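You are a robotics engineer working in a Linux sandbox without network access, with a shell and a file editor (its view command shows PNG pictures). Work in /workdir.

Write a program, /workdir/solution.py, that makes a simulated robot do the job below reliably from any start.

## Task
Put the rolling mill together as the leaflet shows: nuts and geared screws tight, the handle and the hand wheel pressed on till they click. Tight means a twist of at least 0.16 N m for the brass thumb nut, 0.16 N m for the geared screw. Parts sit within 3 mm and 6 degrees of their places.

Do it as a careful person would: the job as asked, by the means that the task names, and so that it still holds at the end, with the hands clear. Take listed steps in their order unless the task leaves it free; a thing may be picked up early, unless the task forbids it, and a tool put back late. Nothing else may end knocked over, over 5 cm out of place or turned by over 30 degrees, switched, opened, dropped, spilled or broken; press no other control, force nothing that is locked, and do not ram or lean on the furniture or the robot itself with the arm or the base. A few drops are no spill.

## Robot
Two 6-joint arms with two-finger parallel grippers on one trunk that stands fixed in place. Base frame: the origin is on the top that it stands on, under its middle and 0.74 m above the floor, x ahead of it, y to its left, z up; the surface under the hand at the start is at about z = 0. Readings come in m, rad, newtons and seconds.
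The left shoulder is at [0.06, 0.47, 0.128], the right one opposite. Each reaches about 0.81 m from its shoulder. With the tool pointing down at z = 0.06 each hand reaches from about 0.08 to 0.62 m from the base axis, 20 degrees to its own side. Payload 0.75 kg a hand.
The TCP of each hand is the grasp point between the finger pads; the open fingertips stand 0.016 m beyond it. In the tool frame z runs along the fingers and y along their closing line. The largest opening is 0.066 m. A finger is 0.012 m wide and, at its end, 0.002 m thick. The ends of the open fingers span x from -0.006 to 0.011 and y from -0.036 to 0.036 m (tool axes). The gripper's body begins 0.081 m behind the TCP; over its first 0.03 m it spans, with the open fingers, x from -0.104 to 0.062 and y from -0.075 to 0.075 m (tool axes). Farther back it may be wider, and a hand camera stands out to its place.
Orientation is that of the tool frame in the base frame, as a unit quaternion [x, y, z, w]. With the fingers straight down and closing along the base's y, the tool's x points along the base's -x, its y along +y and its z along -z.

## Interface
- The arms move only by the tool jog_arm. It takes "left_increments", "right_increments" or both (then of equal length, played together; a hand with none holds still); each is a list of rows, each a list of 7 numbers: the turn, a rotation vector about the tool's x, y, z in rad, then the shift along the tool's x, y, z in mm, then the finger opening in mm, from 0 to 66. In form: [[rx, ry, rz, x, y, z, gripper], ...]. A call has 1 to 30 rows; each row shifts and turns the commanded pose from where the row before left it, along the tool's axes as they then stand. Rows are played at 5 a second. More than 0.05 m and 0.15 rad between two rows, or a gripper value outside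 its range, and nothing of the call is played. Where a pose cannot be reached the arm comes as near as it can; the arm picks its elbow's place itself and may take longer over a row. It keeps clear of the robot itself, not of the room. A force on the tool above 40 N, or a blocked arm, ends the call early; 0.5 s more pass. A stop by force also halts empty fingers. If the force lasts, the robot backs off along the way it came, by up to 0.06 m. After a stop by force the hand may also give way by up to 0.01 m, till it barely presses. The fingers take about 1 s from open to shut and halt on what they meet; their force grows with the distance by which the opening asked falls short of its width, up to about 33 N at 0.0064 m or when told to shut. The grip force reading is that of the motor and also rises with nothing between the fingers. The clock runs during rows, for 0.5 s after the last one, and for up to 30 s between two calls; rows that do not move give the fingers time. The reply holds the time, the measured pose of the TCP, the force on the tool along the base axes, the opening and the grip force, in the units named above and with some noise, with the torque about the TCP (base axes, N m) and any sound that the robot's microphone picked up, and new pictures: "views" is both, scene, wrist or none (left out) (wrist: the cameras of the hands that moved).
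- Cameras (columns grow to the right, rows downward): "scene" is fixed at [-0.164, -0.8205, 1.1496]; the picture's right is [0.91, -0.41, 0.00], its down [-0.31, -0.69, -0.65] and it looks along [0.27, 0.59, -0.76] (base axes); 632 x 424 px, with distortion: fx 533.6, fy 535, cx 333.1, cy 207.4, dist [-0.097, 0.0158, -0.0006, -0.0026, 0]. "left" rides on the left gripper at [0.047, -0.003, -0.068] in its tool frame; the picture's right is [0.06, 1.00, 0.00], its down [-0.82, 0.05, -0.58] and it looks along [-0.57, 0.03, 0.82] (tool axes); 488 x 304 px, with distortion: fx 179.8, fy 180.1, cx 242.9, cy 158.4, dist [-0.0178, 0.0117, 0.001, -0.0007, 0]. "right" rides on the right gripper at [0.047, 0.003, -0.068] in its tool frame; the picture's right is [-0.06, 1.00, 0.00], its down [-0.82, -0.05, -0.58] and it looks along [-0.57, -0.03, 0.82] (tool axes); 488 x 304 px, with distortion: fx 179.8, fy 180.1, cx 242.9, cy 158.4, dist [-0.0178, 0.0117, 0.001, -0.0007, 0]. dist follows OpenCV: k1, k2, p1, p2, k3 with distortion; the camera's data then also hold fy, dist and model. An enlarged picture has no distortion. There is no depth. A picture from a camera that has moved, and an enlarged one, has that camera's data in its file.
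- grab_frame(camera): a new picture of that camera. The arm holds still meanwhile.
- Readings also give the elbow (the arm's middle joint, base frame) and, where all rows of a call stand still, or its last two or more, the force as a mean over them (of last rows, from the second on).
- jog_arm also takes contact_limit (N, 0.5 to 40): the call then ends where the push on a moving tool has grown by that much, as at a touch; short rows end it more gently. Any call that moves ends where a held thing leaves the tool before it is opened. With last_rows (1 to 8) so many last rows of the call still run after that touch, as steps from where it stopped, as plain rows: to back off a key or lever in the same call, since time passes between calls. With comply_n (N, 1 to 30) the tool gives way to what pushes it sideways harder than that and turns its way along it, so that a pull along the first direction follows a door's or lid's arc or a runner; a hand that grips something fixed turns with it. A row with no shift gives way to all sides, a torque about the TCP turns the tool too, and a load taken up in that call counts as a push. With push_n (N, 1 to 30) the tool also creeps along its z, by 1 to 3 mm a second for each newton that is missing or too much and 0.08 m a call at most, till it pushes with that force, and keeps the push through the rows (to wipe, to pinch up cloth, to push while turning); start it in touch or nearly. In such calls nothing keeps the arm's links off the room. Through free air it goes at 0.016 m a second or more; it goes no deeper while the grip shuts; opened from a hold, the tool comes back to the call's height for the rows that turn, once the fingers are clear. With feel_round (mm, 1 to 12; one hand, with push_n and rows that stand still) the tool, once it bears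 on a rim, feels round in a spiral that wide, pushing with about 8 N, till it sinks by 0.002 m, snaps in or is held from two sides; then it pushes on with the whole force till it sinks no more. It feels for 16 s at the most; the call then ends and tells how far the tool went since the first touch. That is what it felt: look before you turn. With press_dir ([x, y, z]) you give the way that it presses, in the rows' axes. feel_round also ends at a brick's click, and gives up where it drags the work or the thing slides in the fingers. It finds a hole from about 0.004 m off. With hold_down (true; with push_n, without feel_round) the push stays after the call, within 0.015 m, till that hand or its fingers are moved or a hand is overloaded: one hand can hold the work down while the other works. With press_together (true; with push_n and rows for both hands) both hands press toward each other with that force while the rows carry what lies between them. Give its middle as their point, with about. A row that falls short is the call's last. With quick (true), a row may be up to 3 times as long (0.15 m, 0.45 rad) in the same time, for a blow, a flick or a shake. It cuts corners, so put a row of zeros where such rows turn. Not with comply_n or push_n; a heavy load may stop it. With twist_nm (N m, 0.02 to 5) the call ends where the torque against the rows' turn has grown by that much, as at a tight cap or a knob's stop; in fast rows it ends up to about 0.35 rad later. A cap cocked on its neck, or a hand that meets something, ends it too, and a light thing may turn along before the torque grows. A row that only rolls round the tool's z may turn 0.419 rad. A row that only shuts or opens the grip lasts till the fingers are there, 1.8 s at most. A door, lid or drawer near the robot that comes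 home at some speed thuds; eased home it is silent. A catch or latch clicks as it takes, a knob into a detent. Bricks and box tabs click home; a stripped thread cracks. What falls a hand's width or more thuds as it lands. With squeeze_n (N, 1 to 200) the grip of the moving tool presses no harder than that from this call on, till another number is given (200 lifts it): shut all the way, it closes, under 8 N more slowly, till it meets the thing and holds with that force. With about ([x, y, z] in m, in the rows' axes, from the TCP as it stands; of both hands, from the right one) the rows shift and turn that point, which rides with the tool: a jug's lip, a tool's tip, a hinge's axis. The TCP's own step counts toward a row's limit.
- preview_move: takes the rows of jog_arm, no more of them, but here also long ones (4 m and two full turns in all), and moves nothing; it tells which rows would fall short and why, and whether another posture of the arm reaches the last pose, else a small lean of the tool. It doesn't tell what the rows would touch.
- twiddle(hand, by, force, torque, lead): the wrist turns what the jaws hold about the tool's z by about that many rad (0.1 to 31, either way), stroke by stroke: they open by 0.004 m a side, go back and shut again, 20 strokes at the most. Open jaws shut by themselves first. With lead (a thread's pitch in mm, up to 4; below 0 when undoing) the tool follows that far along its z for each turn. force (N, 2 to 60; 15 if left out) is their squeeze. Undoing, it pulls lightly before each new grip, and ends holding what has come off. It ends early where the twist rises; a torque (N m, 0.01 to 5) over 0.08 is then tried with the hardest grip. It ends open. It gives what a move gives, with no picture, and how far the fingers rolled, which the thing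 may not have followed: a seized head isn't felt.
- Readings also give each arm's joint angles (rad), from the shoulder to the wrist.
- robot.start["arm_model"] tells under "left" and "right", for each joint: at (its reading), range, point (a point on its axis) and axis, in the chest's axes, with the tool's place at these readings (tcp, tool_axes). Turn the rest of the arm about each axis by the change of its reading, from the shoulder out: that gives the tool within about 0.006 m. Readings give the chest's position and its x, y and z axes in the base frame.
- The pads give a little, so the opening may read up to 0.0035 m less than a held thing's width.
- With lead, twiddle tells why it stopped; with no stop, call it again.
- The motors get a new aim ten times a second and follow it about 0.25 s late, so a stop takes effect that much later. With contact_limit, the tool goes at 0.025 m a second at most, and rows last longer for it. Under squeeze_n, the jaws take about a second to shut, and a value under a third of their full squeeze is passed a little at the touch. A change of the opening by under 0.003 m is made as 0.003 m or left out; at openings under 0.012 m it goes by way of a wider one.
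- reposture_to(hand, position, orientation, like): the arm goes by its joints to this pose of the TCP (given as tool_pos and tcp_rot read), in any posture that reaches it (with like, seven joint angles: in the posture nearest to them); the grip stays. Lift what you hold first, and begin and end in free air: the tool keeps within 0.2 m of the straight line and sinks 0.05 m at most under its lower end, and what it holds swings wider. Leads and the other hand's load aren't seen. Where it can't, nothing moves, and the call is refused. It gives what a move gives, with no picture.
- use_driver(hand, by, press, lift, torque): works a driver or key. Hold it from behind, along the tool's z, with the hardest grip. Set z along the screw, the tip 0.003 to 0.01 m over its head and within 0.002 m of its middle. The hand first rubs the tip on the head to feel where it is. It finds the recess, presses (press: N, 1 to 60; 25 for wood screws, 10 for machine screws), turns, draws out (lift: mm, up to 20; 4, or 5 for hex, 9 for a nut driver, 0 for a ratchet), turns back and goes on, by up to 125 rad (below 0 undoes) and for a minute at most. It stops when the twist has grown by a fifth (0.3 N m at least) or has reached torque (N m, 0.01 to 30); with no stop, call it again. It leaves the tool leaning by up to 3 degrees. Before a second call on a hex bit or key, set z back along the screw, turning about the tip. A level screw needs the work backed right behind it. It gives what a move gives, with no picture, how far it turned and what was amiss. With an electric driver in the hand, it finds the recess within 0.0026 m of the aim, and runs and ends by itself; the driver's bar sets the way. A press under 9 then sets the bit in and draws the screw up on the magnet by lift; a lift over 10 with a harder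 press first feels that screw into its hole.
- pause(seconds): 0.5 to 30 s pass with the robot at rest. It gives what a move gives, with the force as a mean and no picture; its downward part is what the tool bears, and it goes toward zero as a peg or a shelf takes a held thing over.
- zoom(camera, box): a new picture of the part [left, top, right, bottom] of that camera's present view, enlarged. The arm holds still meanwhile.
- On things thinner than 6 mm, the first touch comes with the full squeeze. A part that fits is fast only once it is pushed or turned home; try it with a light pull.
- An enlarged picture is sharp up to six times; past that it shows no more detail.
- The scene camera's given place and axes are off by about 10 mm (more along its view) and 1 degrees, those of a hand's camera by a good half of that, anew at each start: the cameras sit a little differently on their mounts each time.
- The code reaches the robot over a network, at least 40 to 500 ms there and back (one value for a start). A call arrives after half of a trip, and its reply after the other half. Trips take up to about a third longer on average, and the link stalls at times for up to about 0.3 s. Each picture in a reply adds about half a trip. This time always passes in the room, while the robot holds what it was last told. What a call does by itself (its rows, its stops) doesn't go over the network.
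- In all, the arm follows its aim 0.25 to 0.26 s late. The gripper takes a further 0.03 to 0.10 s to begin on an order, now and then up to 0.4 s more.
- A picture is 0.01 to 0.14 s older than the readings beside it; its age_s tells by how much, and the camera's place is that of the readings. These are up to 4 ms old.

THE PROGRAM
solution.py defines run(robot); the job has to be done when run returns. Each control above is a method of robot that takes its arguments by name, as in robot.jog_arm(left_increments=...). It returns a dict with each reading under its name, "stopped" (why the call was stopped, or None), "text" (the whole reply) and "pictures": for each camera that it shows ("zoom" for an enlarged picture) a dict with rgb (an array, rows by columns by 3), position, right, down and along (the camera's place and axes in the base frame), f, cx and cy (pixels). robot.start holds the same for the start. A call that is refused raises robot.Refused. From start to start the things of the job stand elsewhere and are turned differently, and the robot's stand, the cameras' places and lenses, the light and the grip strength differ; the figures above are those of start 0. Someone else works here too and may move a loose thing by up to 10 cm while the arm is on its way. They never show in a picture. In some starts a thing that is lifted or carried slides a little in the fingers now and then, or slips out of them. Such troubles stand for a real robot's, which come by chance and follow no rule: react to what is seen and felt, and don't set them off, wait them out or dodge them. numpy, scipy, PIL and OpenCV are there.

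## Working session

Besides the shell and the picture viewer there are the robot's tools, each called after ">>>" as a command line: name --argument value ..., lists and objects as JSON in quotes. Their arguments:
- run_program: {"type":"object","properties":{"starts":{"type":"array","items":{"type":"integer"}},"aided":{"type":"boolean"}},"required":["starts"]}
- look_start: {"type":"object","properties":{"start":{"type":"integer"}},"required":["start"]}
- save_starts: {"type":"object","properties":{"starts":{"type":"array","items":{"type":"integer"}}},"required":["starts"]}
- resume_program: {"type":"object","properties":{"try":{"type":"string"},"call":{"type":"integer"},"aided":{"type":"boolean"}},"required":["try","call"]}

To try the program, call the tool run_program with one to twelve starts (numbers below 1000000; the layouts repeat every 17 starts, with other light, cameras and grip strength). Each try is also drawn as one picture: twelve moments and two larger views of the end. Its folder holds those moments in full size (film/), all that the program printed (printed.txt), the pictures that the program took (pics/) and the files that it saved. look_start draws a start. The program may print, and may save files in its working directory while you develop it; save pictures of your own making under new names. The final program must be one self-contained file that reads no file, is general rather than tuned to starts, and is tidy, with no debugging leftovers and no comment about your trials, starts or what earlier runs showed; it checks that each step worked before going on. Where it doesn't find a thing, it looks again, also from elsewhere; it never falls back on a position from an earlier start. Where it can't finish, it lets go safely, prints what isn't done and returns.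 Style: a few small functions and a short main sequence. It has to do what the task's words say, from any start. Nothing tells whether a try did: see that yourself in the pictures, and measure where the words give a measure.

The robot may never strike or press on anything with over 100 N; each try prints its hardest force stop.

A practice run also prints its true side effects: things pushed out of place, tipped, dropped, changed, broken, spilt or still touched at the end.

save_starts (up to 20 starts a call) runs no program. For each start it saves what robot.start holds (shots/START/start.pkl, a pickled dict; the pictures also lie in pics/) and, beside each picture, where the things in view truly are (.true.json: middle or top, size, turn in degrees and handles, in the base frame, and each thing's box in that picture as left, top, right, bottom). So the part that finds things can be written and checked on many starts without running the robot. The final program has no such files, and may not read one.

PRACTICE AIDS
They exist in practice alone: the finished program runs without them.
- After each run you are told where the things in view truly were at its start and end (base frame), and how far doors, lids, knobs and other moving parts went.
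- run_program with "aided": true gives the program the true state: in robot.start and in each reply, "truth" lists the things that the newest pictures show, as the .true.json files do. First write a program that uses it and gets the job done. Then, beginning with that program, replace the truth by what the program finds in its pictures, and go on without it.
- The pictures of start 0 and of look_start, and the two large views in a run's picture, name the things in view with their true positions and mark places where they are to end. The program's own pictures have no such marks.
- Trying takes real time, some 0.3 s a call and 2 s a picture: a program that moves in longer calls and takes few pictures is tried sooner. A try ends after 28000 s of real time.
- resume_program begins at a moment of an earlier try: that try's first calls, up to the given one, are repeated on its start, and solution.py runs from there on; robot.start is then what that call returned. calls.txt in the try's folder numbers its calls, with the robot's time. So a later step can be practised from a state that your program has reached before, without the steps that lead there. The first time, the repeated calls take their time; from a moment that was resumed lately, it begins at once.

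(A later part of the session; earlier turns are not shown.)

```bash
cd /workdir/dev; cat head.py geom.py kinem.py shape.py view.py
```

```text
import contextlib
import functools
import itertools

import cv2
import numpy as np
from scipy.spatial import ConvexHull
from scipy.spatial.transform import Rotation

# ---------------------------------------------------------------- poses (4 x 4 matrices, millimetres)

X, Y, Z = np.eye(3)


def pose(at=(0, 0, 0), turn=None):
    T = np.eye(4)
    T[:3, 3] = at
    if turn is not None:
        T[:3, :3] = turn
    return T


def spin(axis, degrees):
    return pose(turn=Rotation.from_rotvec(np.radians(degrees) * np.asarray(axis, float)).as_matrix())


def shift(x=0.0, y=0.0, z=0.0):
    return pose((x, y, z))


def inv(T):
    return pose(-T[:3, :3].T @ T[:3, 3], T[:3, :3].T)


def apply(T, points):
    return np.asarray(points, float) @ T[:3, :3].T + T[:3, 3]


def nudge(step):
    """The pose of a step: a shift, then a rotation vector."""
    return pose(step[:3], cv2.Rodrigues(np.asarray(step[3:], float))[0])


def step_of(T):
    return np.r_[T[:3, 3], Rotation.from_matrix(T[:3, :3]).as_rotvec()]


def unit(v):
    v = np.asarray(v, float)
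    return v / (np.linalg.norm(v, axis=-1, keepdims=True) + 1e-12)


def angle(a, b):
    return np.degrees(np.arccos(np.clip(unit(a) @ unit(b), -1, 1)))


# ---------------------------------------------------------------- the arms' kinematics

UPPER_ARM, FOREARM, HAND = np.array([59.55, 0, 300]), 300.0, 199.8
LOW = np.array([-3.0, -1.7, 0.2, -3.0, -1.8, -2.95])
HIGH = np.array([3.0, 1.2, 2.9, 3.0, 2.15, 2.95])


def turns(axis, angles):
    """Rotation matrices about the y axis (1) or the z axis (2)."""
    R = np.zeros(np.shape(angles) + (3, 3))
    a, b = (axis + 1) % 3, (axis + 2) % 3
    R[..., axis, axis], R[..., a, a], R[..., b, b] = 1, np.cos(angles), np.cos(angles)
    R[..., b, a], R[..., a, b] = np.sin(angles), -np.sin(angles)
    return R


def shoulder(side):
    return np.array([60.0, 470.0 * side, 128.0])


def forward(q, side):
    """Tool poses and elbow places for joint angles; side is 1 for the left arm and -1 for the right."""
    q = np.moveaxis(np.asarray(q, float), -1, 0)
    upper = turns(2, -side * q[0]) @ turns(1, q[1])
    fore = upper @ turns(1, q[2])
    T = np.zeros(q.shape[1:] + (4, 4))
    T[..., :3, :3] = fore @ turns(2, -side * q[3]) @ turns(1, q[4]) @ turns(2, -side * q[5])
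    elbow = shoulder(side) + upper @ UPPER_ARM
    T[..., :3, 3], T[..., 3, 3] = elbow + FOREARM * fore[..., 2] + HAND * T[..., :3, 2], 1
    return T, elbow


def backward(T, side):
    """Joint angles for tool poses (elbow up, wrist bent down), and how far the wrist is from the shoulder."""
    w = T[..., :3, 3] - HAND * T[..., :3, 2] - shoulder(side)
    upper, kink, far = np.linalg.norm(UPPER_ARM), np.arctan2(UPPER_ARM[0], UPPER_ARM[2]), np.linalg.norm(w, axis=-1)
    bend = np.arccos(np.clip((far ** 2 - upper ** 2 - FOREARM ** 2) / (2 * upper * FOREARM), -1, 1))
    heading = np.arctan2(w[..., 1], w[..., 0])
    lean = np.arctan2(np.hypot(w[..., 0], w[..., 1]), w[..., 2]) - np.arctan2(FOREARM * np.sin(bend), upper + FOREARM * np.cos(bend))
    R = np.swapaxes(turns(2, heading) @ turns(1, lean + bend), -1, -2) @ T[..., :3, :3]
    return np.stack([-side * heading, lean - kink, bend + kink, -side * np.arctan2(R[..., 1, 2], R[..., 0, 2]),
                     np.arccos(np.clip(R[..., 2, 2], -1, 1)), -side * np.arctan2(R[..., 2, 1], -R[..., 2, 0])], -1), far


def jacobian(q, side):
    """The tool's step, in its own axes, for each radian of each joint."""
    T = forward(q + 1e-5 * np.vstack([np.zeros(6), np.eye(6)]), side)[0]
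    D = inv(T[0]) @ T[1:]
    return np.c_[D[:, :3, 3], D[:, 2, 1], D[:, 0, 2], D[:, 1, 0]].T / 1e-5


# ---------------------------------------------------------------- shapes and their edges

class Shape:
    """A thing as convex solids, which hide what lies behind them, and the edges that a picture shows."""

    def __init__(self, pitch=1.5):
        self.pitch, self.solids, self.barrels, self.stack = pitch, [], [], ((), ())
        self.points, self.tangents = np.zeros((0, 3)), np.zeros((0, 3))

    def count(self, length):
        return max(1, int(round(length / self.pitch)))

    def edge(self, points, tangents):
        self.points = np.vstack([self.points, points])
        self.tangents = np.vstack([self.tangents, np.broadcast_to(unit(tangents), points.shape)])

    def path(self, *corners):
        for a, b in zip(np.array(corners[:-1], float), np.array(corners[1:], float)):
            n = self.count(np.linalg.norm(b - a))
            self.edge(a + np.outer((np.arange(n) + 0.5) / n, b - a), b - a)

    def ring(self, centre, radius, axis=2, arc=(0, 360)):
        u, v = np.eye(3)[(axis + 1) % 3], np.eye(3)[(axis + 2) % 3]
        n = self.count(radius * np.radians(arc[1] - arc[0]))
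        t = np.radians(arc[0] + (np.arange(n)[:, None] + 0.5) / n * (arc[1] - arc[0]))
        self.edge(centre + radius * (np.cos(t) * u + np.sin(t) * v), np.cos(t) * v - np.sin(t) * u)

    def box(self, x, y, z, edges=True):
        low, high = np.sort([x, y, z], axis=1).T
        self.solids.append(np.c_[np.vstack([np.eye(3), -np.eye(3)]), np.r_[-high, low]])
        for axis in range(3 if edges else 0):
            for a, b in itertools.product((low, high), repeat=2):
                ends = np.array([low, high], float)
                ends[:, axis - 1], ends[:, axis - 2] = a[axis - 1], b[axis - 2]
                self.path(*ends)

    def rod(self, radius, span, axis=2, at=(0, 0, 0), edges=True):
        w, u, v = np.roll(np.eye(3), -axis, axis=0)
        a, b = (np.array(at) + w * s for s in sorted(span))
        t = np.arange(12)[:, None] * np.pi / 6
        sides = np.cos(t) * u + np.sin(t) * v
        self.solids.append(np.vstack([np.c_[sides, -sides @ a - 0.96 * radius], [*w, -w @ b], [*-w, w @ a]]))
        if edges:
            self.ring(a, radius, axis)
            self.ring(b, radius, axis)
            n = self.count(abs(span[1] - span[0]))
            self.barrels.append((a + np.outer((np.arange(n) + 0.5) / n, b - a), w, radius))

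    def hull(self, corners):
        self.solids.append(np.unique(ConvexHull(corners).equations.round(5), axis=0))

    def skin(self):
        """Points all over the shape's edges and round sides."""
        sides = [line[::2] + a * radius * u for line, w, radius in self.barrels for a in (-1, 1) for u in np.linalg.svd(w[None])[2][1:]]
        points = np.vstack([self.points, *sides])
        return points[np.unique(np.round(points / 3), axis=0, return_index=True)[1]]

    def bounds(self):
        return np.array([self.skin.min(0), self.skin.max(0)])

    def ball(self):
        """The middle and the radius of a ball round the shape."""
        middle = self.bounds.mean(0)
        return middle, np.linalg.norm(self.skin - middle, axis=1).max()

    def add(self, other, T):
        """Take in another shape that stands at the pose T."""
        self.solids += [planes @ inv(T) for planes in other.solids]
        self.barrels += [(apply(T, line), T[:3, :3] @ w, r) for line, w, r in other.barrels]
        self.edge(apply(T, other.points), other.tangents @ T[:3, :3].T)
        return self

    def stacked(self):
        """All planes of all solids, and the row at which each solid begins."""
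        if len(self.stack[1]) != len(self.solids):
            self.stack = np.vstack(self.solids).astype(np.float32), np.cumsum([0] + [len(s) for s in self.solids[:-1]])
        return self.stack

    def depth(self, points):
        """How far the points lie inside the shape (below zero: outside)."""
        planes, starts = self.stacked()
        return -np.maximum.reduceat(planes[:, :3] @ points.T.astype(np.float32) + planes[:, 3:], starts).min(0)

    def gap(self, other, T, most=30.0):
        """About how far another shape, standing at T, is from this one; below zero where they overlap."""
        ways = ((self, other, T), (other, self, inv(T)))
        for a, b, where in ways:
            middle = apply(where, b.ball[0])
            if np.linalg.norm(middle - np.clip(middle, *a.bounds)) > b.ball[1] + most:
                return most
        for a, b, where in ways:
            points = apply(where, b.skin)
            points = points[((points > a.bounds[0] - most - 2) & (points < a.bounds[1] + most + 2)).all(1)]
            if len(points):
                most = min(most, -float(a.depth(points).max()))
        return most

    def hides(self, points, eye):
        """Which of the points the shape hides from the eye."""
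        planes, starts = self.stacked()
        near = points.astype(np.float32) @ planes[:, :3].T + planes[:, 3] + np.float32(0.08)
        fall = near - (planes[:, :3] @ eye + planes[:, 3]).astype(np.float32)
        cross = near / np.where(np.abs(fall) < 1e-6, np.float32(1e-6), fall)
        enter = np.maximum.reduceat(np.where(fall > -1e-6, cross, np.float32(0)), starts, axis=1)
        leave = np.minimum.reduceat(np.where(fall > -1e-6, np.float32(1), cross), starts, axis=1)
        return (np.maximum(enter, 0) < np.minimum(leave, 1)).any(1)

    def drop_seams(self):
        """Forget the edges along which two solids meet flush."""
        u = unit(np.cross(self.tangents, np.where(np.abs(self.tangents[:, 2:]) > 0.9, X, Z)))
        v = np.cross(self.tangents, u)
        inside = sum(self.depth(self.points + 0.2 * (a * u + b * v)) > 0 for a in (-1, 1) for b in (-1, 1))
        self.points, self.tangents = self.points[inside % 2 == 1], self.tangents[inside % 2 == 1]

    def outline(self, eye):
        """All edge points and their directions, with the outlines of round bodies as seen from the eye."""
        points, tangents = [self.points], [self.tangents]
        for line, w, radius in self.barrels:
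            out = eye - line[0] - w * ((eye - line[0]) @ w)
            c = radius / max(np.linalg.norm(out), 1e-6)
            for side in ((-1, 1) if c < 0.9 else ()):
                points.append(line + radius * (c * unit(out) + side * np.sqrt(1 - c * c) * np.cross(w, unit(out))))
                tangents.append(np.tile(w, (len(line), 1)))
        return np.vstack(points), np.vstack(tangents)


# ---------------------------------------------------------------- pictures, and shapes fitted to them

class View:
    """A picture without distortion. Poses called `seen` lead from a thing's axes to the camera's."""

    def __init__(self, picture, arm=None):
        rgb, self.f = picture['rgb'], float(picture['f'])
        self.centre = np.array([picture['cx'], picture['cy']], float)
        if arm:
            self.arm, self.q, self.width = arm, arm.q, arm.width
        self.rgb, self.size = rgb, np.array(rgb.shape[1::-1])
        self.tone = cv2.GaussianBlur(np.sqrt(rgb.astype(np.float32) + 6) * 16, (0, 0), 0.7)
        self.maps = {}

    @staticmethod
    def any():
        """A blank picture of a hand's camera, to tell what it would show."""
        view = View(dict(rgb=np.zeros((1, 1, 3)), f=180, cx=243, cy=158))
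        view.size = np.array([488, 304])
        return view

    def grain(self):
        """How much the tone rises from pixel to pixel where the picture shows nothing."""
        return np.median(np.linalg.norm(self.tone[2::3, ::3] - self.tone[:-2:3, ::3], axis=2)) / 2

    def project(self, points):
        return self.centre + self.f * points[..., :2] / np.maximum(points[..., 2:], 1.0)

    @property
    def camera(self):
        return forward(self.q + self.arm.errors[:6], self.arm.side)[0] @ self.arm.mount

    def blockers(self, things):
        """The fingers and these things, as (shape, seen)."""
        back = inv(self.camera)
        return [(jaw_shape(self.width), inv(self.arm.mount))] + [(thing.kind.shape, back @ thing.pose) for thing in things]

    def shows(self, points, margin=3):
        pixels = self.project(points)
        return (points[..., 2] > 10) & (pixels > margin).all(-1) & (pixels < self.size - 1 - margin).all(-1)

    def edges(self, shape, seen, others=(), most=600):
        """The shape's edge points that are in sight; others are (shape, seen) of things that may hide it."""
        eye = inv(seen)[:3, 3]
        points, tangents = shape.outline(eye)
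        keep = np.flatnonzero(self.shows(apply(seen, points)))
        keep = keep[np.linspace(0, len(keep) - 1, min(len(keep), 2 * most)).astype(int)]
        keep = keep[np.abs((unit(points[keep] - eye) * tangents[keep]).sum(1)) < 0.985]
        for other, where in [(shape, seen), *others]:
            if len(keep) and other.solids:
                nearer = points[keep] + unit(eye - points[keep]) * (0 if other is shape else 3.5)
                keep = keep[~other.hides(apply(inv(where) @ seen, nearer), inv(where)[:3, 3])]
        return points[keep], tangents[keep]

    def trace(self, points, tangents, seen):
        """Pixels of edge points, and the normals of the edges in the picture."""
        pixels = self.project(apply(seen, points))
        along = unit(self.project(apply(seen, points + 0.1 * tangents)) - pixels)
        return pixels, along[:, ::-1] * [-1, 1]

    def colours(self, shape, poses, others, n=21):
        """The logs of red, green and blue at points in and round a thing, and for each of its poses which of them it covers."""
        pixels = self.project(apply(poses[0], shape.skin))
        pixels = pixels.min(0) + np.ptp(pixels, axis=0) * (np.indices((n, n)).reshape(2, -1).T / (n - 1) - 0.15) / 0.7
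        rays = unit(np.c_[(pixels - self.centre) / self.f, np.ones(len(pixels))])
        shown, before = self.shows(2000 * rays), rays * (np.linalg.norm(apply(poses[0], shape.ball[0])) - shape.ball[1] / 2)
        for other, where in others:
            shown &= ~other.hides(apply(inv(where), before), inv(where)[:3, 3])
        covers = [shape.hides(apply(inv(seen), 2000 * rays), inv(seen)[:3, 3])[shown] for seen in poses]
        return np.log(self.rgb[tuple(pixels[shown].astype(int).T[::-1])] + 10.0).T, covers

    def has_colour(self, kind, seen, others=()):
        """Whether the outline of a thing is filled with the colour of its kind, set against what lies round it."""
        if kind.colour is None or not self.shows(apply(seen, kind.shape.ball[0]), -20):
            return kind.colour is None
        logs, (inside,) = self.colours(kind.shape, [seen], others)
        if min(inside.sum(), (~inside).sum()) < 15:
            return False
        (r, g, b), around = logs[:, inside], logs[:, ~inside]
        (cool, warm), red = np.percentile(r - b, (25, 60)), np.median(r - g)
        warmer, lighter = warm - np.median(around[0] - around[2]), np.median(g) - np.median(around[1])
        return {'brass': red < 0.65 and (warm > 0.55 and warmer > 0.2 or np.median(r) > 5.5), 'red': red > 0.55, 'blue': warm < -0.1,
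                'black': cool < 0.42 and lighter < (0.15 if kind is SCREW else -0.1), 'steel': cool < 0.3 and lighter > -0.6}[kind.colour]

    def edge_maps(self, scale, floor=2.0):
        """For each of eight directions, how clearly an edge runs that way near each pixel of a smaller copy."""
        if scale not in self.maps:
            small = cv2.resize(self.tone, None, fx=1 / scale, fy=1 / scale, interpolation=cv2.INTER_AREA)
            gx, gy = cv2.Sobel(small, -1, 1, 0) / 8, cv2.Sobel(small, -1, 0, 1) / 8
            xx, yy, xy = (gx * gx).sum(2), (gy * gy).sum(2), (gx * gy).sum(2)
            power, way = xx + yy, np.arctan2(2 * xy, xx - yy) / 2
            clear = power / (power + 0.5 * cv2.blur(power, (7, 7)) + 4 * np.median(power) + floor)
            maps = [(clear * np.cos(way - k * np.pi / 8) ** 12).astype(np.float32) for k in range(8)]
            self.maps[scale] = np.array([cv2.GaussianBlur(cv2.dilate(m, np.ones((2, 2))), (0, 0), 0.8) for m in maps])
        return self.maps[scale]

    def slide(self, points, tangents, seen, reach, scale):
        """Slide the edges over the picture by up to `reach` pixels: the best score and the pose that gives it."""
        maps, r = self.edge_maps(scale), int(np.ceil(reach / scale))
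        if (scale, r) not in self.maps:
            self.maps[scale, r] = np.pad(maps, ((0, 0), (r, r), (r, r)), constant_values=0.15)
        pixels, normals = self.trace(points, tangents, seen)
        ways = np.round(np.arctan2(normals[:, 1], normals[:, 0]) * 8 / np.pi).astype(int) % 8
        cells = np.clip(np.round((pixels + 0.5) / scale).astype(int), 0, np.array(maps.shape[:0:-1]) - 1)
        windows = np.lib.stride_tricks.sliding_window_view(self.maps[scale, r], (2 * r + 1, 2 * r + 1), (1, 2))
        score = windows[ways, cells[:, 1], cells[:, 0]].mean(0)
        row, column = np.unravel_index(score.argmax(), score.shape)
        middle = apply(seen, points.mean(0))
        moved = middle + np.array([column - r, row - r, 0]) * scale * middle[2] / self.f
        return score.max(), nudge(np.r_[0, 0, 0, np.cross(unit(middle), unit(moved))]) @ seen

    def crossings(self, pixels, normals, reach):
        """Along each normal: the places of the colour steps within reach, and their strengths."""
        s = np.arange(-reach - 2, reach + 3, dtype=np.float32)
        along = normals[:, ::-1] * [1, -1]
        profile = 0
        for t in (-1.5, 0, 1.5):
            grid = ((pixels + t * along)[:, None] + s[:, None] * normals[:, None]).astype(np.float32)
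            profile = profile + cv2.remap(self.tone, grid[..., 0], grid[..., 1], cv2.INTER_LINEAR, borderMode=cv2.BORDER_REPLICATE) / 3
        rise = np.linalg.norm(profile[:, 2:] - profile[:, :-2], axis=2) / 2
        a, b, c = rise[:, :-2], rise[:, 1:-1], rise[:, 2:]
        floor = 1.0 + 2.0 * min(np.median(rise), 2.5 * self.grain)
        strength = np.where((b > a) & (b >= c), b * b / (b * b + floor ** 2 + 0.1 * b.max(1, keepdims=True) ** 2), 0)
        return s[2:-2] + np.clip(0.5 * (a - c) / np.minimum(a - 2 * b + c, -1e-6), -0.5, 0.5), strength

    def fit(self, shape, seen, spread, others=(), reaches=(8, 4, 2.5), prior=None):
        """Pull the shape's edges onto the picture's. `spread` is the covariance of the prior, as a step in the
        shape's axes. Gives the pose, the information that the picture adds and the share of edges that were met."""
        prior, stiff = seen if prior is None else prior, np.linalg.inv(spread)
        for reach in reaches:
            points, tangents = self.edges(shape, seen, others)
            if len(points) < 12:
                return seen, np.zeros((6, 6)), 0.0
            pixels, normals = self.trace(points, tangents, seen)
            places, strength = self.crossings(pixels, normals, int(np.ceil(reach)) + 1)
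            for width in np.geomspace(reach * 0.6, max(reach * 0.25, 0.7), 4):
                inside = apply(seen, points)
                gaps = places - ((self.project(inside) - pixels) * normals).sum(1, keepdims=True)
                votes = strength / (1 + (gaps / width) ** 2) ** 2
                pick = np.arange(len(points)), votes.argmax(1)
                slope = np.c_[normals, -(normals * inside[:, :2]).sum(1) / inside[:, 2]] * self.f / inside[:, 2:] @ seen[:3, :3]
                J = np.c_[slope, np.cross(points, slope)]
                weights = votes[pick] * min(1, 40 / len(points)) / max(0.7, 0.15 * self.f / inside[:, 2].mean()) ** 2
                info = J.T * weights @ J
                seen = seen @ nudge(np.linalg.solve(info + stiff, J.T * weights @ gaps[pick] - stiff @ step_of(inv(prior) @ seen)))
        return seen, info, float(np.mean((strength * (np.abs(gaps) < max(1.2, 0.3 * self.f / inside[:, 2].mean()))).max(1) > 0.35))
```

```bash
cd /workdir/dev; cat parts.py kinds.py
```

```text
# ---------------------------------------------------------------- the parts, each in the mill's axes with its foot at z = 0

BOARD, NEAREST_WALL, BACK_WALL, TOP_WIDTH = 9.0, 580.0, 730.0, 1200.0


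def keys_shape():
    """What tells one end of the frame from the other: the feed table's socket and the guard's pins."""
    s = Shape(2.0)
    for a in (-1, 1):
        s.box((a * 8.9, a * 12.4), (-54.6, -29.8), (14, 27.7))
        s.box((-8.9, 8.9), (a * 8.9 - 42.2, a * 12.4 - 42.2), (14, 27.7))
    s.drop_seams()
    for a in (-1, 1):
        s.rod(2.6, (14, 26.8), at=(-75, a * 31.2, 0))
    return s


def frame_shape():
    s = Shape(2.0)
    s.box((-94.7, 94.7), (-54.7, 54.7), (6.3, 14))
    for a in (-1, 1):
        s.box((a * 39.6, a * 56.4), (-17.4, 17.4), (14, 33.6))
        s.box((a * 39.6, a * 56.4), (17.4, 34.6), (14, 117.6))
        s.box((a * 39.6, a * 56.4), (-17.4, -34.6), (14, 117.6))
    s.drop_seams()
    for a in (-1, 1):
        s.rod(2.95, (117.6, 145.3), at=(a * 48, a * 26, 0))
        s.rod(2.9, (117.6, 131.5), at=(a * 48, -a * 26, 0))
    return s.add(keys_shape(), np.eye(4))


def block_shape(height, groove_below, groove_above):
    s = Shape()
    s.box((-14.6, 14.6), (-16.4, 16.4), (7.6 * groove_below, height - 7.6 * groove_above), edges=False)
    for a in (-1, 1):
        s.box((-14.6, 14.6), (a * 7.6, a * 16.4), (0, height), edges=False)
        half = [(-14.6, 22), (-9.65, 22), (-9.65, 16.4), (9.65, 16.4), (9.65, 22), (14.6, 22)]
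        for z, groove, arc in ((0, groove_below, (0, 180)), (height, groove_above, (180, 360))):
            s.path(*[(x, a * y, z) for x, y in [(-14.6, 7.6 * groove), *half, (14.6, 7.6 * groove)]])
            if groove:
                s.path((-14.6, a * 7.6, z), (14.6, a * 7.6, z))
                s.ring(np.array([a * 14.6, 0, z]), 7.6, 0, arc)
        for x, y in half:
            s.path((x, a * y, 0), (x, a * y, height))
        for b in (-1, 1):
            s.box((b * 9.65, b * 14.6), (a * 7.6, a * 22), (0, height), edges=False)
    return s


def guard_shape():
    s = Shape(2.0)
    s.box((-9.5, -7), (-22, 22), (0, 97))
    s.box((-7, 9.5), (-19.5, 19.5), (94.5, 97))
    for a in (-1, 1):
        s.box((-7, 9.5), (a * 19.5, a * 22), (0, 97))
        s.box((-9.5, 9.5), (a * 22, a * 40), (0, 2))
    s.drop_seams()
    for a in (-1, 1):
        s.ring(np.array([0, a * 31.2, 2]), 3.8)
    return s


def table_shape():
    s = Shape()
    s.box((-8, 8), (-8, 8), (0, 55))
    s.box((-26.8, 26.8), (-22, 22), (55, 59))
    for a in (-1, 1):
        s.box((a * 24, a * 26.8), (-22, 22), (59, 66))
    s.drop_seams()
    return s


def bridge_shape():
    s = Shape(2.0)
    s.box((-62, 62), (-37, 37), (0, 9.7))
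    s.rod(8.05, (9.7, 31.7))
    s.rod(5, (31.7, 40.6))
    for a in (-1, 1):
        for y, radius in ((-26, 3.45), (0, 5.3), (26, 3.45)):
            s.ring(np.array([a * 48, y, 9.7]), radius)
    return s


def round_shape(*rods, hole=0.0, cog=None, pitch=1.0):
    """Rods (radius, from, to) along z, with a hole through them; cog is (teeth, root, tip, from, to)."""
    s = Shape(pitch)
    for radius, *span in rods:
        s.rod(radius, span)
    if cog:
        s.teeth, root, tip, *span = cog
        s.rod(root, span, edges=False)
        t = (np.arange(s.teeth)[:, None] + [-0.38, -0.13, 0.13, 0.38]).ravel() * 2 * np.pi / s.teeth
        r = np.tile([root, tip, tip, root], s.teeth)
        for level in span:
            corners = np.c_[r * np.cos(t), r * np.sin(t), np.full(len(t), level)]
            s.path(*corners, corners[0])
    for level in (s.points[:, 2].min(), s.points[:, 2].max()) if hole else ():
        s.ring(Z * level, hole)
    return s


def roller_shape(*ends):
    return round_shape((16.6, -76.7, -65.6), (7, -65.6, -32), (16, -32, 32), *ends, pitch=1.5)


def handle_shape():
    s = round_shape((8.5, 0, 25.5))
    s.ring(np.zeros(3), 4.2)
    for a in (-1, 1):
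        s.rod(5.9, (a * 6, a * 35.8), 0, at=(0, 0, 19))
    return s


def board_shape(*boxes):
    s = Shape(3.0)
    s.box((-135, 135), (-135, 135), (0, BOARD))
    for x, y, top in boxes:
        s.box(x, y, (BOARD, top))
    return s


def leaflet_shape():
    s, up = Shape(4.0), np.array([0.497, 0, 0.868])
    s.hull([up * h + [x, y, 2] for h in (0, 320) for x in (0, 5) for y in (-212, 212)])
    s.box((5, 170), (-212, 212), (0, 4), edges=False)
    for line in ([(-212, 320), (-212, 0), (212, 0), (212, 320), (-212, 320)], [(-207, 95), (207, 95)],
                 *[[(y, 8), (y, 92)] for y in (-67, 69, 135.5)]):
        s.path(*[up * h + [0, y, 2] for y, h in line])
    return s


def robot_shape():
    """The trunk and the feet of both arms."""
    s = Shape(6.0)
    s.rod(56, (0, 45))
    s.rod(32, (45, 260))
    for y in (-470, 470):
        s.rod(105, (0, 20), at=(60, y, 0))
        s.rod(63, (20, 80), at=(60, y, 0))
        s.rod(42, (80, 170), at=(60, y, 0))
    return s


def wall_shape():
    s = Shape(60.0)
    s.box((-200, 900), (0, 60), (0, 800))
    return s


def unseen_shape():
    """The space that may be taken before the table has been looked over."""
    s = Shape(25.0)
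    s.box((100, 700), (-620, 620), (0, 110))
    s.box((190, 420), (-150, 200), (0, 150))
    s.box((500, 700), (-300, 330), (0, 280))
    return s


@functools.lru_cache(None)
def finger_shape(opening, edges=True):
    """Both fingers in the tool's axes, with the edges that the hand's camera sees against the background."""
    s = Shape(1.0)
    for a in (-1, 1):
        def corner(h, near, outer):
            y = opening / 2 + (1.64 + 0.451 * min(h, 50) if outer else 0.1 * h - 0.08)
            return np.array([9.0 + 0.2 * h if near else -0.93 - 0.356 * h, a * y, 16 - h])
        s.hull([corner(h, near, outer) for h in (0, 50, 66) for near in (0, 1) for outer in (0, 1)])
        if edges:
            s.path(corner(34, 0, 0), corner(0, 0, 0), corner(0, 1, 0))
            s.path(corner(0, 1, 1), corner(30, 1, 1))
    return s


@functools.lru_cache(None)
def jaw_shape(opening):
    """What the hand hides from its camera: the fingers and their knuckles."""
    s = Shape().add(finger_shape(opening, edges=False), np.eye(4))
    for a in (-1, 1):
        s.box((-25, 22), (a * (opening / 2 + 4), a * (opening / 2 + 45)), (-81, -42), edges=False)
    return s


@functools.lru_cache(None)
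def hand_shape(opening):
    """The whole hand in the tool's axes, for keeping it clear of things."""
    s = Shape(3.0)
    s.solids = list(finger_shape(opening, edges=False).solids)
    for a in (-1, 1):
        s.box((-25, 25), (a * (opening / 2 + 6), a * (opening / 2 + 25)), (-81, -50))
        for x, y in itertools.product(((-1, -0.356), (9, 0.2)), ((0, 0.1), (1.7, 0.451))):
            s.path(*[(x[0] + x[1] * h, a * (opening / 2 + y[0] + y[1] * min(h, 50)), 16 - h) for h in (-1.5, 50, 66)])
    s.pitch = 7.0
    s.box((-25, 25), (-75, 75), (-111, -72))
    s.box((-108, -25), (-23, 23), (-140, -92))
    s.box((35, 62), (-13, 13), (-111, -55))
    s.box((-32, 32), (-38, 38), (-230, -111))
    return s


# ---------------------------------------------------------------- the kinds of things

class Kind:
    """`turn` is the turn about z, in degrees, that leaves it looking the same (0: any), `downs` are the directions
    in which it may rest on a top, the usual one first, and `rough` is its look from afar."""

    def __init__(self, name, shape, colour, turn, downs=(-Z,), count=1, look=None, flips=False):
        self.name, self.shape, self.colour, self.turn, self.count = name, shape, colour, turn, count
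        self.look, self.rough, self.flips = look or shape, shape, flips
        self.phases = np.arange(-1, 2) * 120 / look.teeth if look else (0,)
        self.rests = [self.grounded(down) for down in downs]

    def grounded(self, down):
        """The pose in which the thing stands on z = 0 with this direction down and its middle over the origin."""
        T = pose(turn=Rotation.align_vectors([-Z], [down])[0].as_matrix())
        return shift(*-apply(T, self.shape.ball[0])[:2], -apply(T, self.shape.points)[:, 2].min()) @ T

    def short_of(self, rest, up):
        """A pose between a rest and the one with this direction up, from which the thing still topples into that rest."""
        points, side = apply(rest, self.shape.points), unit(rest[:3, :3] @ up * [-1, -1, 0])
        steady = np.degrees(np.arctan2((points[points[:, 2] < 1.5] @ side).max(), apply(rest, self.shape.ball[0])[2]))
        turn = spin(unit(np.cross(rest[2, :3], up)), min(22, 0.6 * steady, angle(rest[2, :3], up)))
        return self.grounded(-turn[:3, :3] @ rest[2, :3])

    def leanings(self):
        """Rests about 15 degrees apart, in all directions that look different."""
        return [self.grounded(spin(Z, turn)[:3, :3] @ spin(Y, tilt)[:3, :3] @ -Z) for tilt in range(0, 91 if self.flips else 181, 15)
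                for turn in np.linspace(0, self.turn, max(1, round(self.turn / 17 * np.sin(np.radians(tilt)))), endpoint=False)]

    def headings(self, rest, step):
        """The turns about the vertical that look different in this rest."""
        upright, level = abs(rest[2, 2]) > 0.999, abs(rest[2, 2]) < 0.01
        return np.arange(0, (self.turn or step) if upright else 180 if level and self.flips else 360, step)


class Thing:
    def __init__(self, kind, where):
        self.kind, self.pose, self.seat, self.grip = kind, where, None, None
        self.share, self.evidence, self.explains, self.sure = 0.0, -np.inf, 0.0, False

    @property
    def middle(self):
        return apply(self.pose, self.kind.shape.ball[0])


FRAME = Kind('frame', frame_shape(), 'blue', 360)
ROBOT = Kind('robot', robot_shape(), 'black', 360)
WALL = Kind('wall', wall_shape(), None, 360)
UNSEEN = Kind('unseen', unseen_shape(), None, 360)
LEAFLET = Kind('leaflet', leaflet_shape(), None, 360)
SHORT = Kind('short bearing', block_shape(22, False, True), 'brass', 180, (-Z, X, Y, Z), 2)
TALL = Kind('tall bearing', block_shape(35, True, True), 'brass', 180, (-Z, X, Y), 2, flips=True)
BLACK = Kind('pressure block', block_shape(18, True, False), 'black', 180, (-Z, X, Y, Z), 2)
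PLAIN = Kind('plain roller', roller_shape((7, 32, 70), (4.9, 70, 88.5)), 'steel', 0, (X,))
GROOVED = Kind('grooved roller', roller_shape((7, 32, 64)), 'steel', 0, (X,))
TABLE = Kind('feed table', table_shape(), 'steel', 180, (-Z, (0, 0.97, -0.25), (0.95, 0, -0.32), Z))
GUARD = Kind('gear guard', guard_shape(), 'brass', 360, (-Z, X, -X, (0, 0.98, 0.186), (0, -0.98, 0.186)))
BRIDGE = Kind('bridge', bridge_shape(), 'red', 180, (-Z, (0, 0.695, 0.72), (0.477, 0, 0.879)))
WASHER = Kind('washer', round_shape((8.8, 0, 2), hole=3.9), 'steel', 0, count=2, flips=True)
NUT = Kind('thumb nut', round_shape((8, 0, 3), (10.8, 3, 14), hole=3.1), 'brass', 0, (-Z, X, Z), 2)
SCREW = Kind('geared screw', round_shape((4.9, 0, 20), (7.9, 20, 40.5), (23.4, 40.5, 52)), 'black', 0, (-Z, (0.91, 0, -0.42), Z), 2,
             round_shape((4.9, 0.8, 20), (7.9, 20, 40.8), cog=(24, 22.2, 24.5, 40.8, 51.8)))
GEAR = Kind('brass gear', round_shape((23.4, 0, 12), (8.9, 12, 20), (4, 20, 30)), 'brass', 0, (-Z, (0.7, 0, 0.72)),
            look=round_shape((8.85, 11.8, 20), (3.95, 20, 29), cog=(24, 22.2, 24.5, 0.8, 11.8)))
HANDLE = Kind('handle', handle_shape(), 'black', 180, (Y, -Z, Z))
WHEEL = Kind('hand wheel', round_shape((9.5, 0, 10.3), (28, 10.3, 21.6), hole=5.3), 'black', 0, (X, Z, (0.48, 0, -0.88)),
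             look=round_shape((9.5, 0, 10.3), hole=5.3, cog=(18, 27.3, 28.7, 10.3, 21.6)))
PARTS = (SHORT, PLAIN, TALL, GROOVED, BLACK, TABLE, GUARD, BRIDGE, WASHER, NUT, SCREW, GEAR, HANDLE, WHEEL)


def twins(kind):
    """The kinds that look like this one from afar."""
    return (SHORT, TALL) if kind in (SHORT, TALL) else (kind,)


ROLLER_BOARD = Kind('roller board', board_shape(*[((x + a * 7, x + a * 14.2), (y - 5.7, y + 5.7), 32) for x in (39, 101)
                                                  for y in (-48, 48) for a in (-1, 1)]), None, 360)
PARTS_BOARD = Kind('parts board', board_shape(
    ((-124.8, -49.8), (11.6, 19), 16.8), ((-88.5, -81.5), (-38.2, -31.2), 17), ((-14, 14), (-15, 110.4), 30.6),
    ((76, 101), (-100.7, -75.5), 23), ((-111.5, -61.3), (-107.7, -102.3), 16.5), ((-111.5, -61.3), (-90, -84.6), 16.5)), None, 360)

# where the boards' holders may carry a part
HOLDERS = [(ROLLER_BOARD, PLAIN, shift(39, 0, 32) @ spin(X, 90)), (ROLLER_BOARD, GROOVED, shift(101, 0, 32) @ spin(X, 90)),
           (PARTS_BOARD, WASHER, shift(-108.4, 15.3, 16.8)), (PARTS_BOARD, WASHER, shift(-66.2, 15.3, 16.8)),
           (PARTS_BOARD, SCREW, shift(0, 7.2, 11.5)), (PARTS_BOARD, SCREW, shift(0, 88.4, 11.5)),
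           (PARTS_BOARD, HANDLE, shift(-85, -34.7, 9)), *[(PARTS_BOARD, TABLE, shift(88.5, -88, 9) @ spin(Z, turn)) for turn in (0, 90)],
           (PARTS_BOARD, WHEEL, shift(-86.4, -80.2, 37.3) @ spin(X, 90))]
for board in (ROLLER_BOARD, PARTS_BOARD):
    board.look = board.rough = Shape().add(board.shape, np.eye(4))
    for holder, part, place in HOLDERS:
        if holder is board and part in (PLAIN, GROOVED, WASHER, WHEEL):
            board.rough.add(part.rough, place)
```

```bash
cd /workdir/dev; cat arm.py calib.py
```

```text
# ---------------------------------------------------------------- moving an arm

MOUNTS = {1: nudge(np.r_[47, -3, -68, np.radians([-28.05, -26.41, 83.61])]),
          -1: nudge(np.r_[47, 3, -68, np.radians([-26.82, -28.51, 90.24])])}
DOWN = pose(turn=np.diag([-1.0, 1.0, -1.0]))
STRETCH, OPEN = 597.0, 66.0
HAND_CORNERS = np.array([[x, y, z, 1] for x, z, reach in ((-104, -92, 22), (62, -55, 13), (-25, -81, 75), (25, -81, 75), (0, -260, 45))
                         for y in (-reach, reach)], float)


class Mishap(Exception):
    """Something did not go as planned."""


class Slip(Mishap):
    """A part has left the fingers."""


class Arm:
    """One arm. `q` are the joint readings, `errors` its joint offsets and the step that its camera is off by, `slack` how
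    far the command leads the joints, `hold` the width of what is held and `rear` the room behind the shoulder."""

    def __init__(self, robot, name):
        self.robot, self.name, self.side = robot, name, 1 if name == 'left' else -1
        self.errors, self.slack, self.opening, self.parked = np.zeros(12), np.zeros(6), OPEN, False
        self.held, self.hold, self.rear, self.bumps, self.clicked = None, 0.0, 200.0, 0, False
        self.note(robot.start)

    def note(self, reply):
        """Take in the readings of a reply; the tool's pose is read more finely than the joints are."""
        get = lambda key: np.array(reply[f'{self.name}_{key}'], float)
        q = get('joint angles')[[0, 1, 3, 4, 5, 6]]
        read = pose(1000 * get('tool_pos'), Rotation.from_quat(get('tcp_rot')).as_matrix())
        weight = np.array([12, 12, 12, 1500, 1500, 1500.0])
        J = weight[:, None] * jacobian(q, self.side)
        self.q = q + np.linalg.solve(J.T @ J + 1000 ** 2 * np.eye(6), J.T @ (weight * step_of(inv(forward(q, self.side)[0]) @ read)))
        self.force, self.width, self.reply = get('ft_force'), 1000 * float(get('grip_width')), reply
        self.twist = -get('wrist_torque') @ read[:3, 2]
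        self.clicked |= any(sound in str(reply.get('heard')) for sound in ('snap', 'click'))
        return reply

    @property
    def tool(self):
        return forward(self.q + self.errors[:6], self.side)[0]

    @property
    def mount(self):
        return MOUNTS[self.side] @ nudge(self.errors[6:])

    @property
    def camera(self):
        return self.tool @ self.mount

    def joints(self, T):
        return backward(T, self.side)[0] - self.errors[:6]

    def reaches(self, T):
        """Whether the arm can take these poses, clear of its limits and without leaning far out backwards."""
        q, far = backward(T, self.side)
        q = q - self.errors[:6]
        behind = -300 * np.sin(q[..., 1])
        return ((q > LOW) & (q < HIGH)).all(-1) & (far < STRETCH) & (q[..., 4] > 0.25) & (np.abs(q[..., 0]) < 2.0) & \
            (np.abs(q[..., 3]) < 2.0) & (behind * np.sin(q[..., 0]) < self.rear) & (behind < 200)

    def effort(self, T):
        """A cost of these poses: for leaning, for stretching and for twisting the wrist."""
        q, far = backward(T, self.side)
        cost = (np.arccos(np.clip(-T[..., 2, 2], -1, 1)) / 0.6) ** 2 + (np.maximum(far - 570, 0) / 25) ** 2 + (q[..., 5] / 2.6) ** 4
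        return np.where(self.reaches(T), cost + 0.3 * q[..., 3] ** 2, np.inf)

    def eased(self, T):
        """The pose, leaned about the tool point in the arm's own plane as little as it takes to reach it."""
        across = np.cross(Z, unit((T[:3, 3] - shoulder(self.side)) * [1, 1, 0]))
        leans = np.array(sorted(np.arange(-60, 61, 3), key=abs))
        poses = np.tile(T, (len(leans), 1, 1))
        poses[:, :3, :3] = Rotation.from_rotvec(np.outer(np.radians(leans), across)).as_matrix() @ T[:3, :3]
        return poses[self.reaches(poses).argmax()]

    def softness(self, q):
        """How far each joint sags at q, and how far its friction lets it rest from its command."""
        T, elbow = forward(q, self.side)
        wrist = T[:3, 3] - HAND * T[:3, 2] - shoulder(self.side)
        wrist, elbow = np.array([wrist, elbow - shoulder(self.side)]) @ unit(wrist * [1, 1, 0]) / 1000
        return np.array([[0, 34 * wrist + 22 * elbow, 30 * (wrist - elbow), 0, 0, 0], [2.3, 1 + 27 * wrist, 7, 2.2, 3, 3]]) / 1000

    def aim(self, q):
        """The command under which the soft joints rest at q."""
        return forward(q + self.slack - self.softness(q)[0], self.side)[0]

    def rows(self, path):
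        rows, last, aim = [], self.q, self.aim(self.q)
        for q in path:
            band = self.softness(q)[1]
            self.slack = np.clip(self.slack + 10 * (q - last), -band, band)
            step = step_of(inv(aim) @ self.aim(q))
            parts = int(max(np.linalg.norm(step[:3]) / 48, np.linalg.norm(step[3:]) / 0.145)) + 1
            for k in range(parts):
                back = nudge(step * k / parts)[:3, :3].T
                rows.append([*step[3:] / parts, *back @ step[:3] / parts])
            last, aim = q, self.aim(q)
        return rows

    def jog(self, rows, **options):
        """Play rows of turns and shifts; whether one of the options stopped them."""
        rows = [[float(v) for v in row] + [float(np.clip(self.opening, 0, OPEN))] for row in rows]
        for first in range(0, len(rows), 30):
            stopped = self.note(self.robot.jog_arm(**{self.name + '_increments': rows[first:first + 30]}, **options))['stopped']
            if stopped or {'push_n', 'comply_n'} & set(options):
                self.slack = np.zeros(6)
            if self.held and self.width < self.hold - 4:
                raise Slip(f'the {self.held.kind.name} slipped out of the fingers')
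            if stopped and not {'contact_limit', 'push_n', 'twist_nm', 'comply_n'} & set(options):
                self.bumps += 1
                raise Mishap(f'the {self.name} arm was stopped: {stopped}')
            if stopped:
                return True
        return False

    def follow(self, path, touching=False, **options):
        """Go through these joint angles. Where the arm rests short of them in free air, its sag was misjudged."""
        stopped = self.jog(self.rows(path) + [np.zeros(6)], **options)
        if not stopped:
            band = np.inf if touching else self.softness(self.q)[1]
            self.slack = np.clip(self.slack + path[-1] - self.q, -band, band)
        return stopped

    def line(self, goal, pace=25.0, start=None):
        """Joint angles, row by row, along a straight line that begins and ends gently."""
        start = self.tool if start is None else start
        turn = Rotation.from_matrix(start[:3, :3].T @ goal[:3, :3]).as_rotvec()
        n = int(max(np.linalg.norm(goal[:3, 3] - start[:3, 3]) / pace, np.linalg.norm(turn) / 0.1) * 1.4) + 2
        return self.joints(np.array([pose(start[:3, 3] + s * (goal[:3, 3] - start[:3, 3]), start[:3, :3] @ cv2.Rodrigues(s * turn)[0])
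                                     for s in gently(n)]))

    def go(self, goal, within=2.0, tries=2, pace=25.0, **options):
        """Move in a straight line, and again while the arm rests too far off; whether it was stopped."""
        for _ in range(tries):
            stopped = self.follow(self.line(goal, pace), **options)
            if stopped or self.off(goal) < within:
                break
        return stopped

    def off(self, goal):
        step = step_of(inv(goal) @ self.tool)
        return np.linalg.norm(step * [1, 1, 0.5, 40, 40, 40])

    def sweep(self, start, goal, pace=40.0):
        """Joint angles, row by row, with all joints turning evenly."""
        a, b = self.joints(start), self.joints(goal)
        n = int(max(np.abs((b - a)[:3]).max() * 450 / pace, np.abs(b - a).max() / 0.2, angle_between(start, goal) / 7.5) * 1.2) + 3
        return a + np.outer(gently(n), b - a)

    def play(self, rows, **options):
        """Play rows as they are, keeping track of how far the command leads the joints; whether they were stopped."""
        command = functools.reduce(lambda T, row: T @ nudge(np.roll(row, 3)), rows, self.aim(self.q))
        stopped = self.jog(rows, **options)
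        if not stopped:
            self.slack = backward(command, self.side)[0] + self.softness(self.q)[0] - self.q
        return stopped

    def grip(self, opening, rest=1, **options):
        self.opening = opening
        self.play([np.zeros(6)] * rest, **options)

    def roll(self, turn, pace, **options):
        """Turn the hand about its own axis, by at most `pace` rad a row; whether it was stopped."""
        n = int(abs(turn) / pace) + 1
        return self.play([[0, 0, turn / n, 0, 0, 0]] * n, **options)

    def push(self, force, way, rows=2, **options):
        """Press along a direction of the base frame."""
        self.jog([np.zeros(6)] * rows, push_n=force, press_dir=[float(v) for v in way @ self.tool[:3, :3]], **options)

    def relax(self):
        """Take the command back till the hand hardly pushes, so that it does not spring when it comes free."""
        for _ in range(6):
            if np.linalg.norm(self.force) > 5:
                self.jog([np.r_[0, 0, 0, 0.3 * self.force @ self.tool[:3, :3]], np.zeros(6), np.zeros(6)])
                say('  relax', self.force, self.tool[:3, 3])

    def zoom(self, box):
        """An enlarged picture of at least the box (left, top, right, bottom) in the camera's pixels."""
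        half = np.clip(max(box[2] - box[0], (box[3] - box[1]) * 488 / 304) / 2, 41, 243) * np.array([1, 304 / 488])
        middle = np.clip([(box[0] + box[2]) / 2, (box[1] + box[3]) / 2], half, [488, 304] - half)
        reply = self.robot.zoom(camera=self.name, box=[int(round(v)) for v in (*middle - half, *middle + half)])
        return View(reply['pictures']['zoom'], self)

    def zoom_on(self, points, margin=8):
        """An enlarged picture that holds these points, given in the camera's axes."""
        pixels = np.clip([243, 158] + 180 * points[:, :2] / np.maximum(points[:, 2:], 20), 0, [488, 304])
        return self.zoom([*pixels.min(0) - margin, *pixels.max(0) + margin])

    def fingers(self):
        """The fingers as a thing that may hide others from the camera."""
        return jaw_shape(self.width), inv(self.mount)


def gently(n):
    """n shares of a way, the last being 1, with small steps at both ends."""
    steps = np.minimum(np.minimum(np.arange(n) + 0.7, np.arange(n)[::-1] + 0.4), 2.5)
    return np.cumsum(steps) / steps.sum()


def angle_between(A, B):
    return np.degrees(np.linalg.norm(step_of(inv(A) @ B)[3:]))


# ---------------------------------------------------------------- calibration on the fingers and on the mill's frame

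def spread(mm, degrees):
    """The covariance of a step; each argument is one number or three."""
    return np.diag(np.r_[np.broadcast_to(mm, 3), np.radians(np.broadcast_to(degrees, 3))] ** 2.0)


def carry(covariance, T):
    """The covariance of a step that is given in other axes, which stand at T in the present ones."""
    A = np.zeros((6, 6))
    A[:3, :3] = A[3:, 3:] = T[:3, :3]
    A[:3, 3:] = np.cross(T[:3, 3], T[:3, :3], axis=0)
    return A @ covariance @ A.T


class Calibration:
    """A Kalman filter over both arms' errors and the frame's place (x, y, heading)."""

    def __init__(self, arms):
        self.arms, self.state = arms, np.zeros(27)
        arm = np.r_[np.radians([1.5, 0.8, 0.8, 3, 2, 3.5]), 5, 5, 9, np.radians([0.6, 0.6, 0.6])]
        self.covariance = np.diag(np.r_[arm, arm, 100, 100, 1] ** 2)

    def block(self, arm):
        return slice(0, 12) if arm.side == 1 else slice(12, 24)

    @property
    def frame(self):
        return shift(*self.state[24:26]) @ spin(Z, np.degrees(self.state[26]))

    def begin(self, frame):
        self.state[24:] = *frame[:2, 3], np.arctan2(frame[1, 0], frame[0, 0])

    def predict(self, arm, state, on_frame):
        """How the camera would see the frame, or else the hand."""
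        errors = state[self.block(arm)]
        seen = inv(MOUNTS[arm.side] @ nudge(errors[6:]))
        if on_frame:
            seen = seen @ inv(forward(arm.q + errors[:6], arm.side)[0]) @ shift(*state[24:26]) @ spin(Z, np.degrees(state[26]))
        return seen

    def slope(self, arm, state, on_frame):
        back = inv(self.predict(arm, state, on_frame))
        D = np.array([back @ self.predict(arm, state + 1e-5 * e, on_frame) for e in np.eye(27)])
        return np.c_[D[:, :3, 3], D[:, 2, 1], D[:, 0, 2], D[:, 1, 0]].T / 1e-5

    def expect(self, arm, on_frame):
        """The pose in which the camera should see it, and the covariance of that."""
        seen, H = self.predict(arm, self.state, on_frame), self.slope(arm, self.state, on_frame)
        return seen, H @ self.covariance @ H.T + self.noise(seen, on_frame)

    def noise(self, seen, on_frame):
        return carry(spread(0.5, 0.12) if on_frame else spread(0.1, 0.03), inv(seen))

    def learn(self, arm, seen, info, on_frame):
        noise = np.linalg.inv(2 * info + 1e-6 * np.eye(6)) + self.noise(seen, on_frame)
        state = self.state
        for _ in range(3):
            H = self.slope(arm, state, on_frame)
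            gain = self.covariance @ H.T @ np.linalg.inv(H @ self.covariance @ H.T + noise)
            state = self.state + gain @ (step_of(inv(self.predict(arm, state, on_frame)) @ seen) + H @ (state - self.state))
        self.state, self.covariance = state, self.covariance - gain @ H @ self.covariance
        for each in self.arms:
            each.errors = state[self.block(each)]


def match(view, shape, poses, reach, others=(), scale=None):
    """Slide the shape over the picture from each of the poses; (score, pose) for each, the best first."""
    found = []
    for seen in poses:
        points, tangents = view.edges(shape, seen, others, most=80)
        if len(points) >= 12:
            scale = scale or max(1, int(np.ptp(view.project(apply(seen, points)), axis=0).max() / 55))
            found.append(view.slide(points, tangents, seen, reach, scale))
    return sorted(found, key=lambda each: -each[0])


def calibrate_camera(calibration, arm):
    """Find where the camera sits from pictures of the fingers at two openings."""
    for opening in (OPEN, 30.0):
        arm.grip(opening, rest=2)
        view, fingers = arm.zoom([124, 76, 364, 226]), finger_shape(arm.width)
        fingers.solids = []
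        seen, covariance = calibration.expect(arm, False)
        poses = [shift(z=z) @ seen for z in range(-24, 25, 3)] if opening == OPEN else [seen]
        fits = [view.fit(fingers, start, covariance, reaches=(12, 8, 4, 2.5), prior=seen)
                for _, start in match(view, fingers, poses, 90 if opening == OPEN else 6, scale=3)[:4]]
        seen, info, share = max(fits, key=lambda fit: fit[2])
        if share > 0.5:
            calibration.learn(arm, seen, info, False)
    arm.opening = OPEN


def look_poses(arm, point, distance, headings=range(-180, 180, 15), slopes=(0, 15, 30, 45), row=75):
    """Reachable tool poses from which the point shows above the fingers, the view leaning by one of the slopes."""
    ray = arm.mount[:3, :3] @ unit([0, (row - 158) / 180, 1])
    hand = spin(Y, np.degrees(np.arctan2(-ray[0], ray[2]))) @ pose(-arm.mount[:3, 3] - distance * ray)
    poses = np.array([pose(point) @ spin(Z, heading) @ spin(Y, -slope) @ DOWN @ hand for slope in slopes for heading in headings])
    return poses[arm.reaches(poses)]
```

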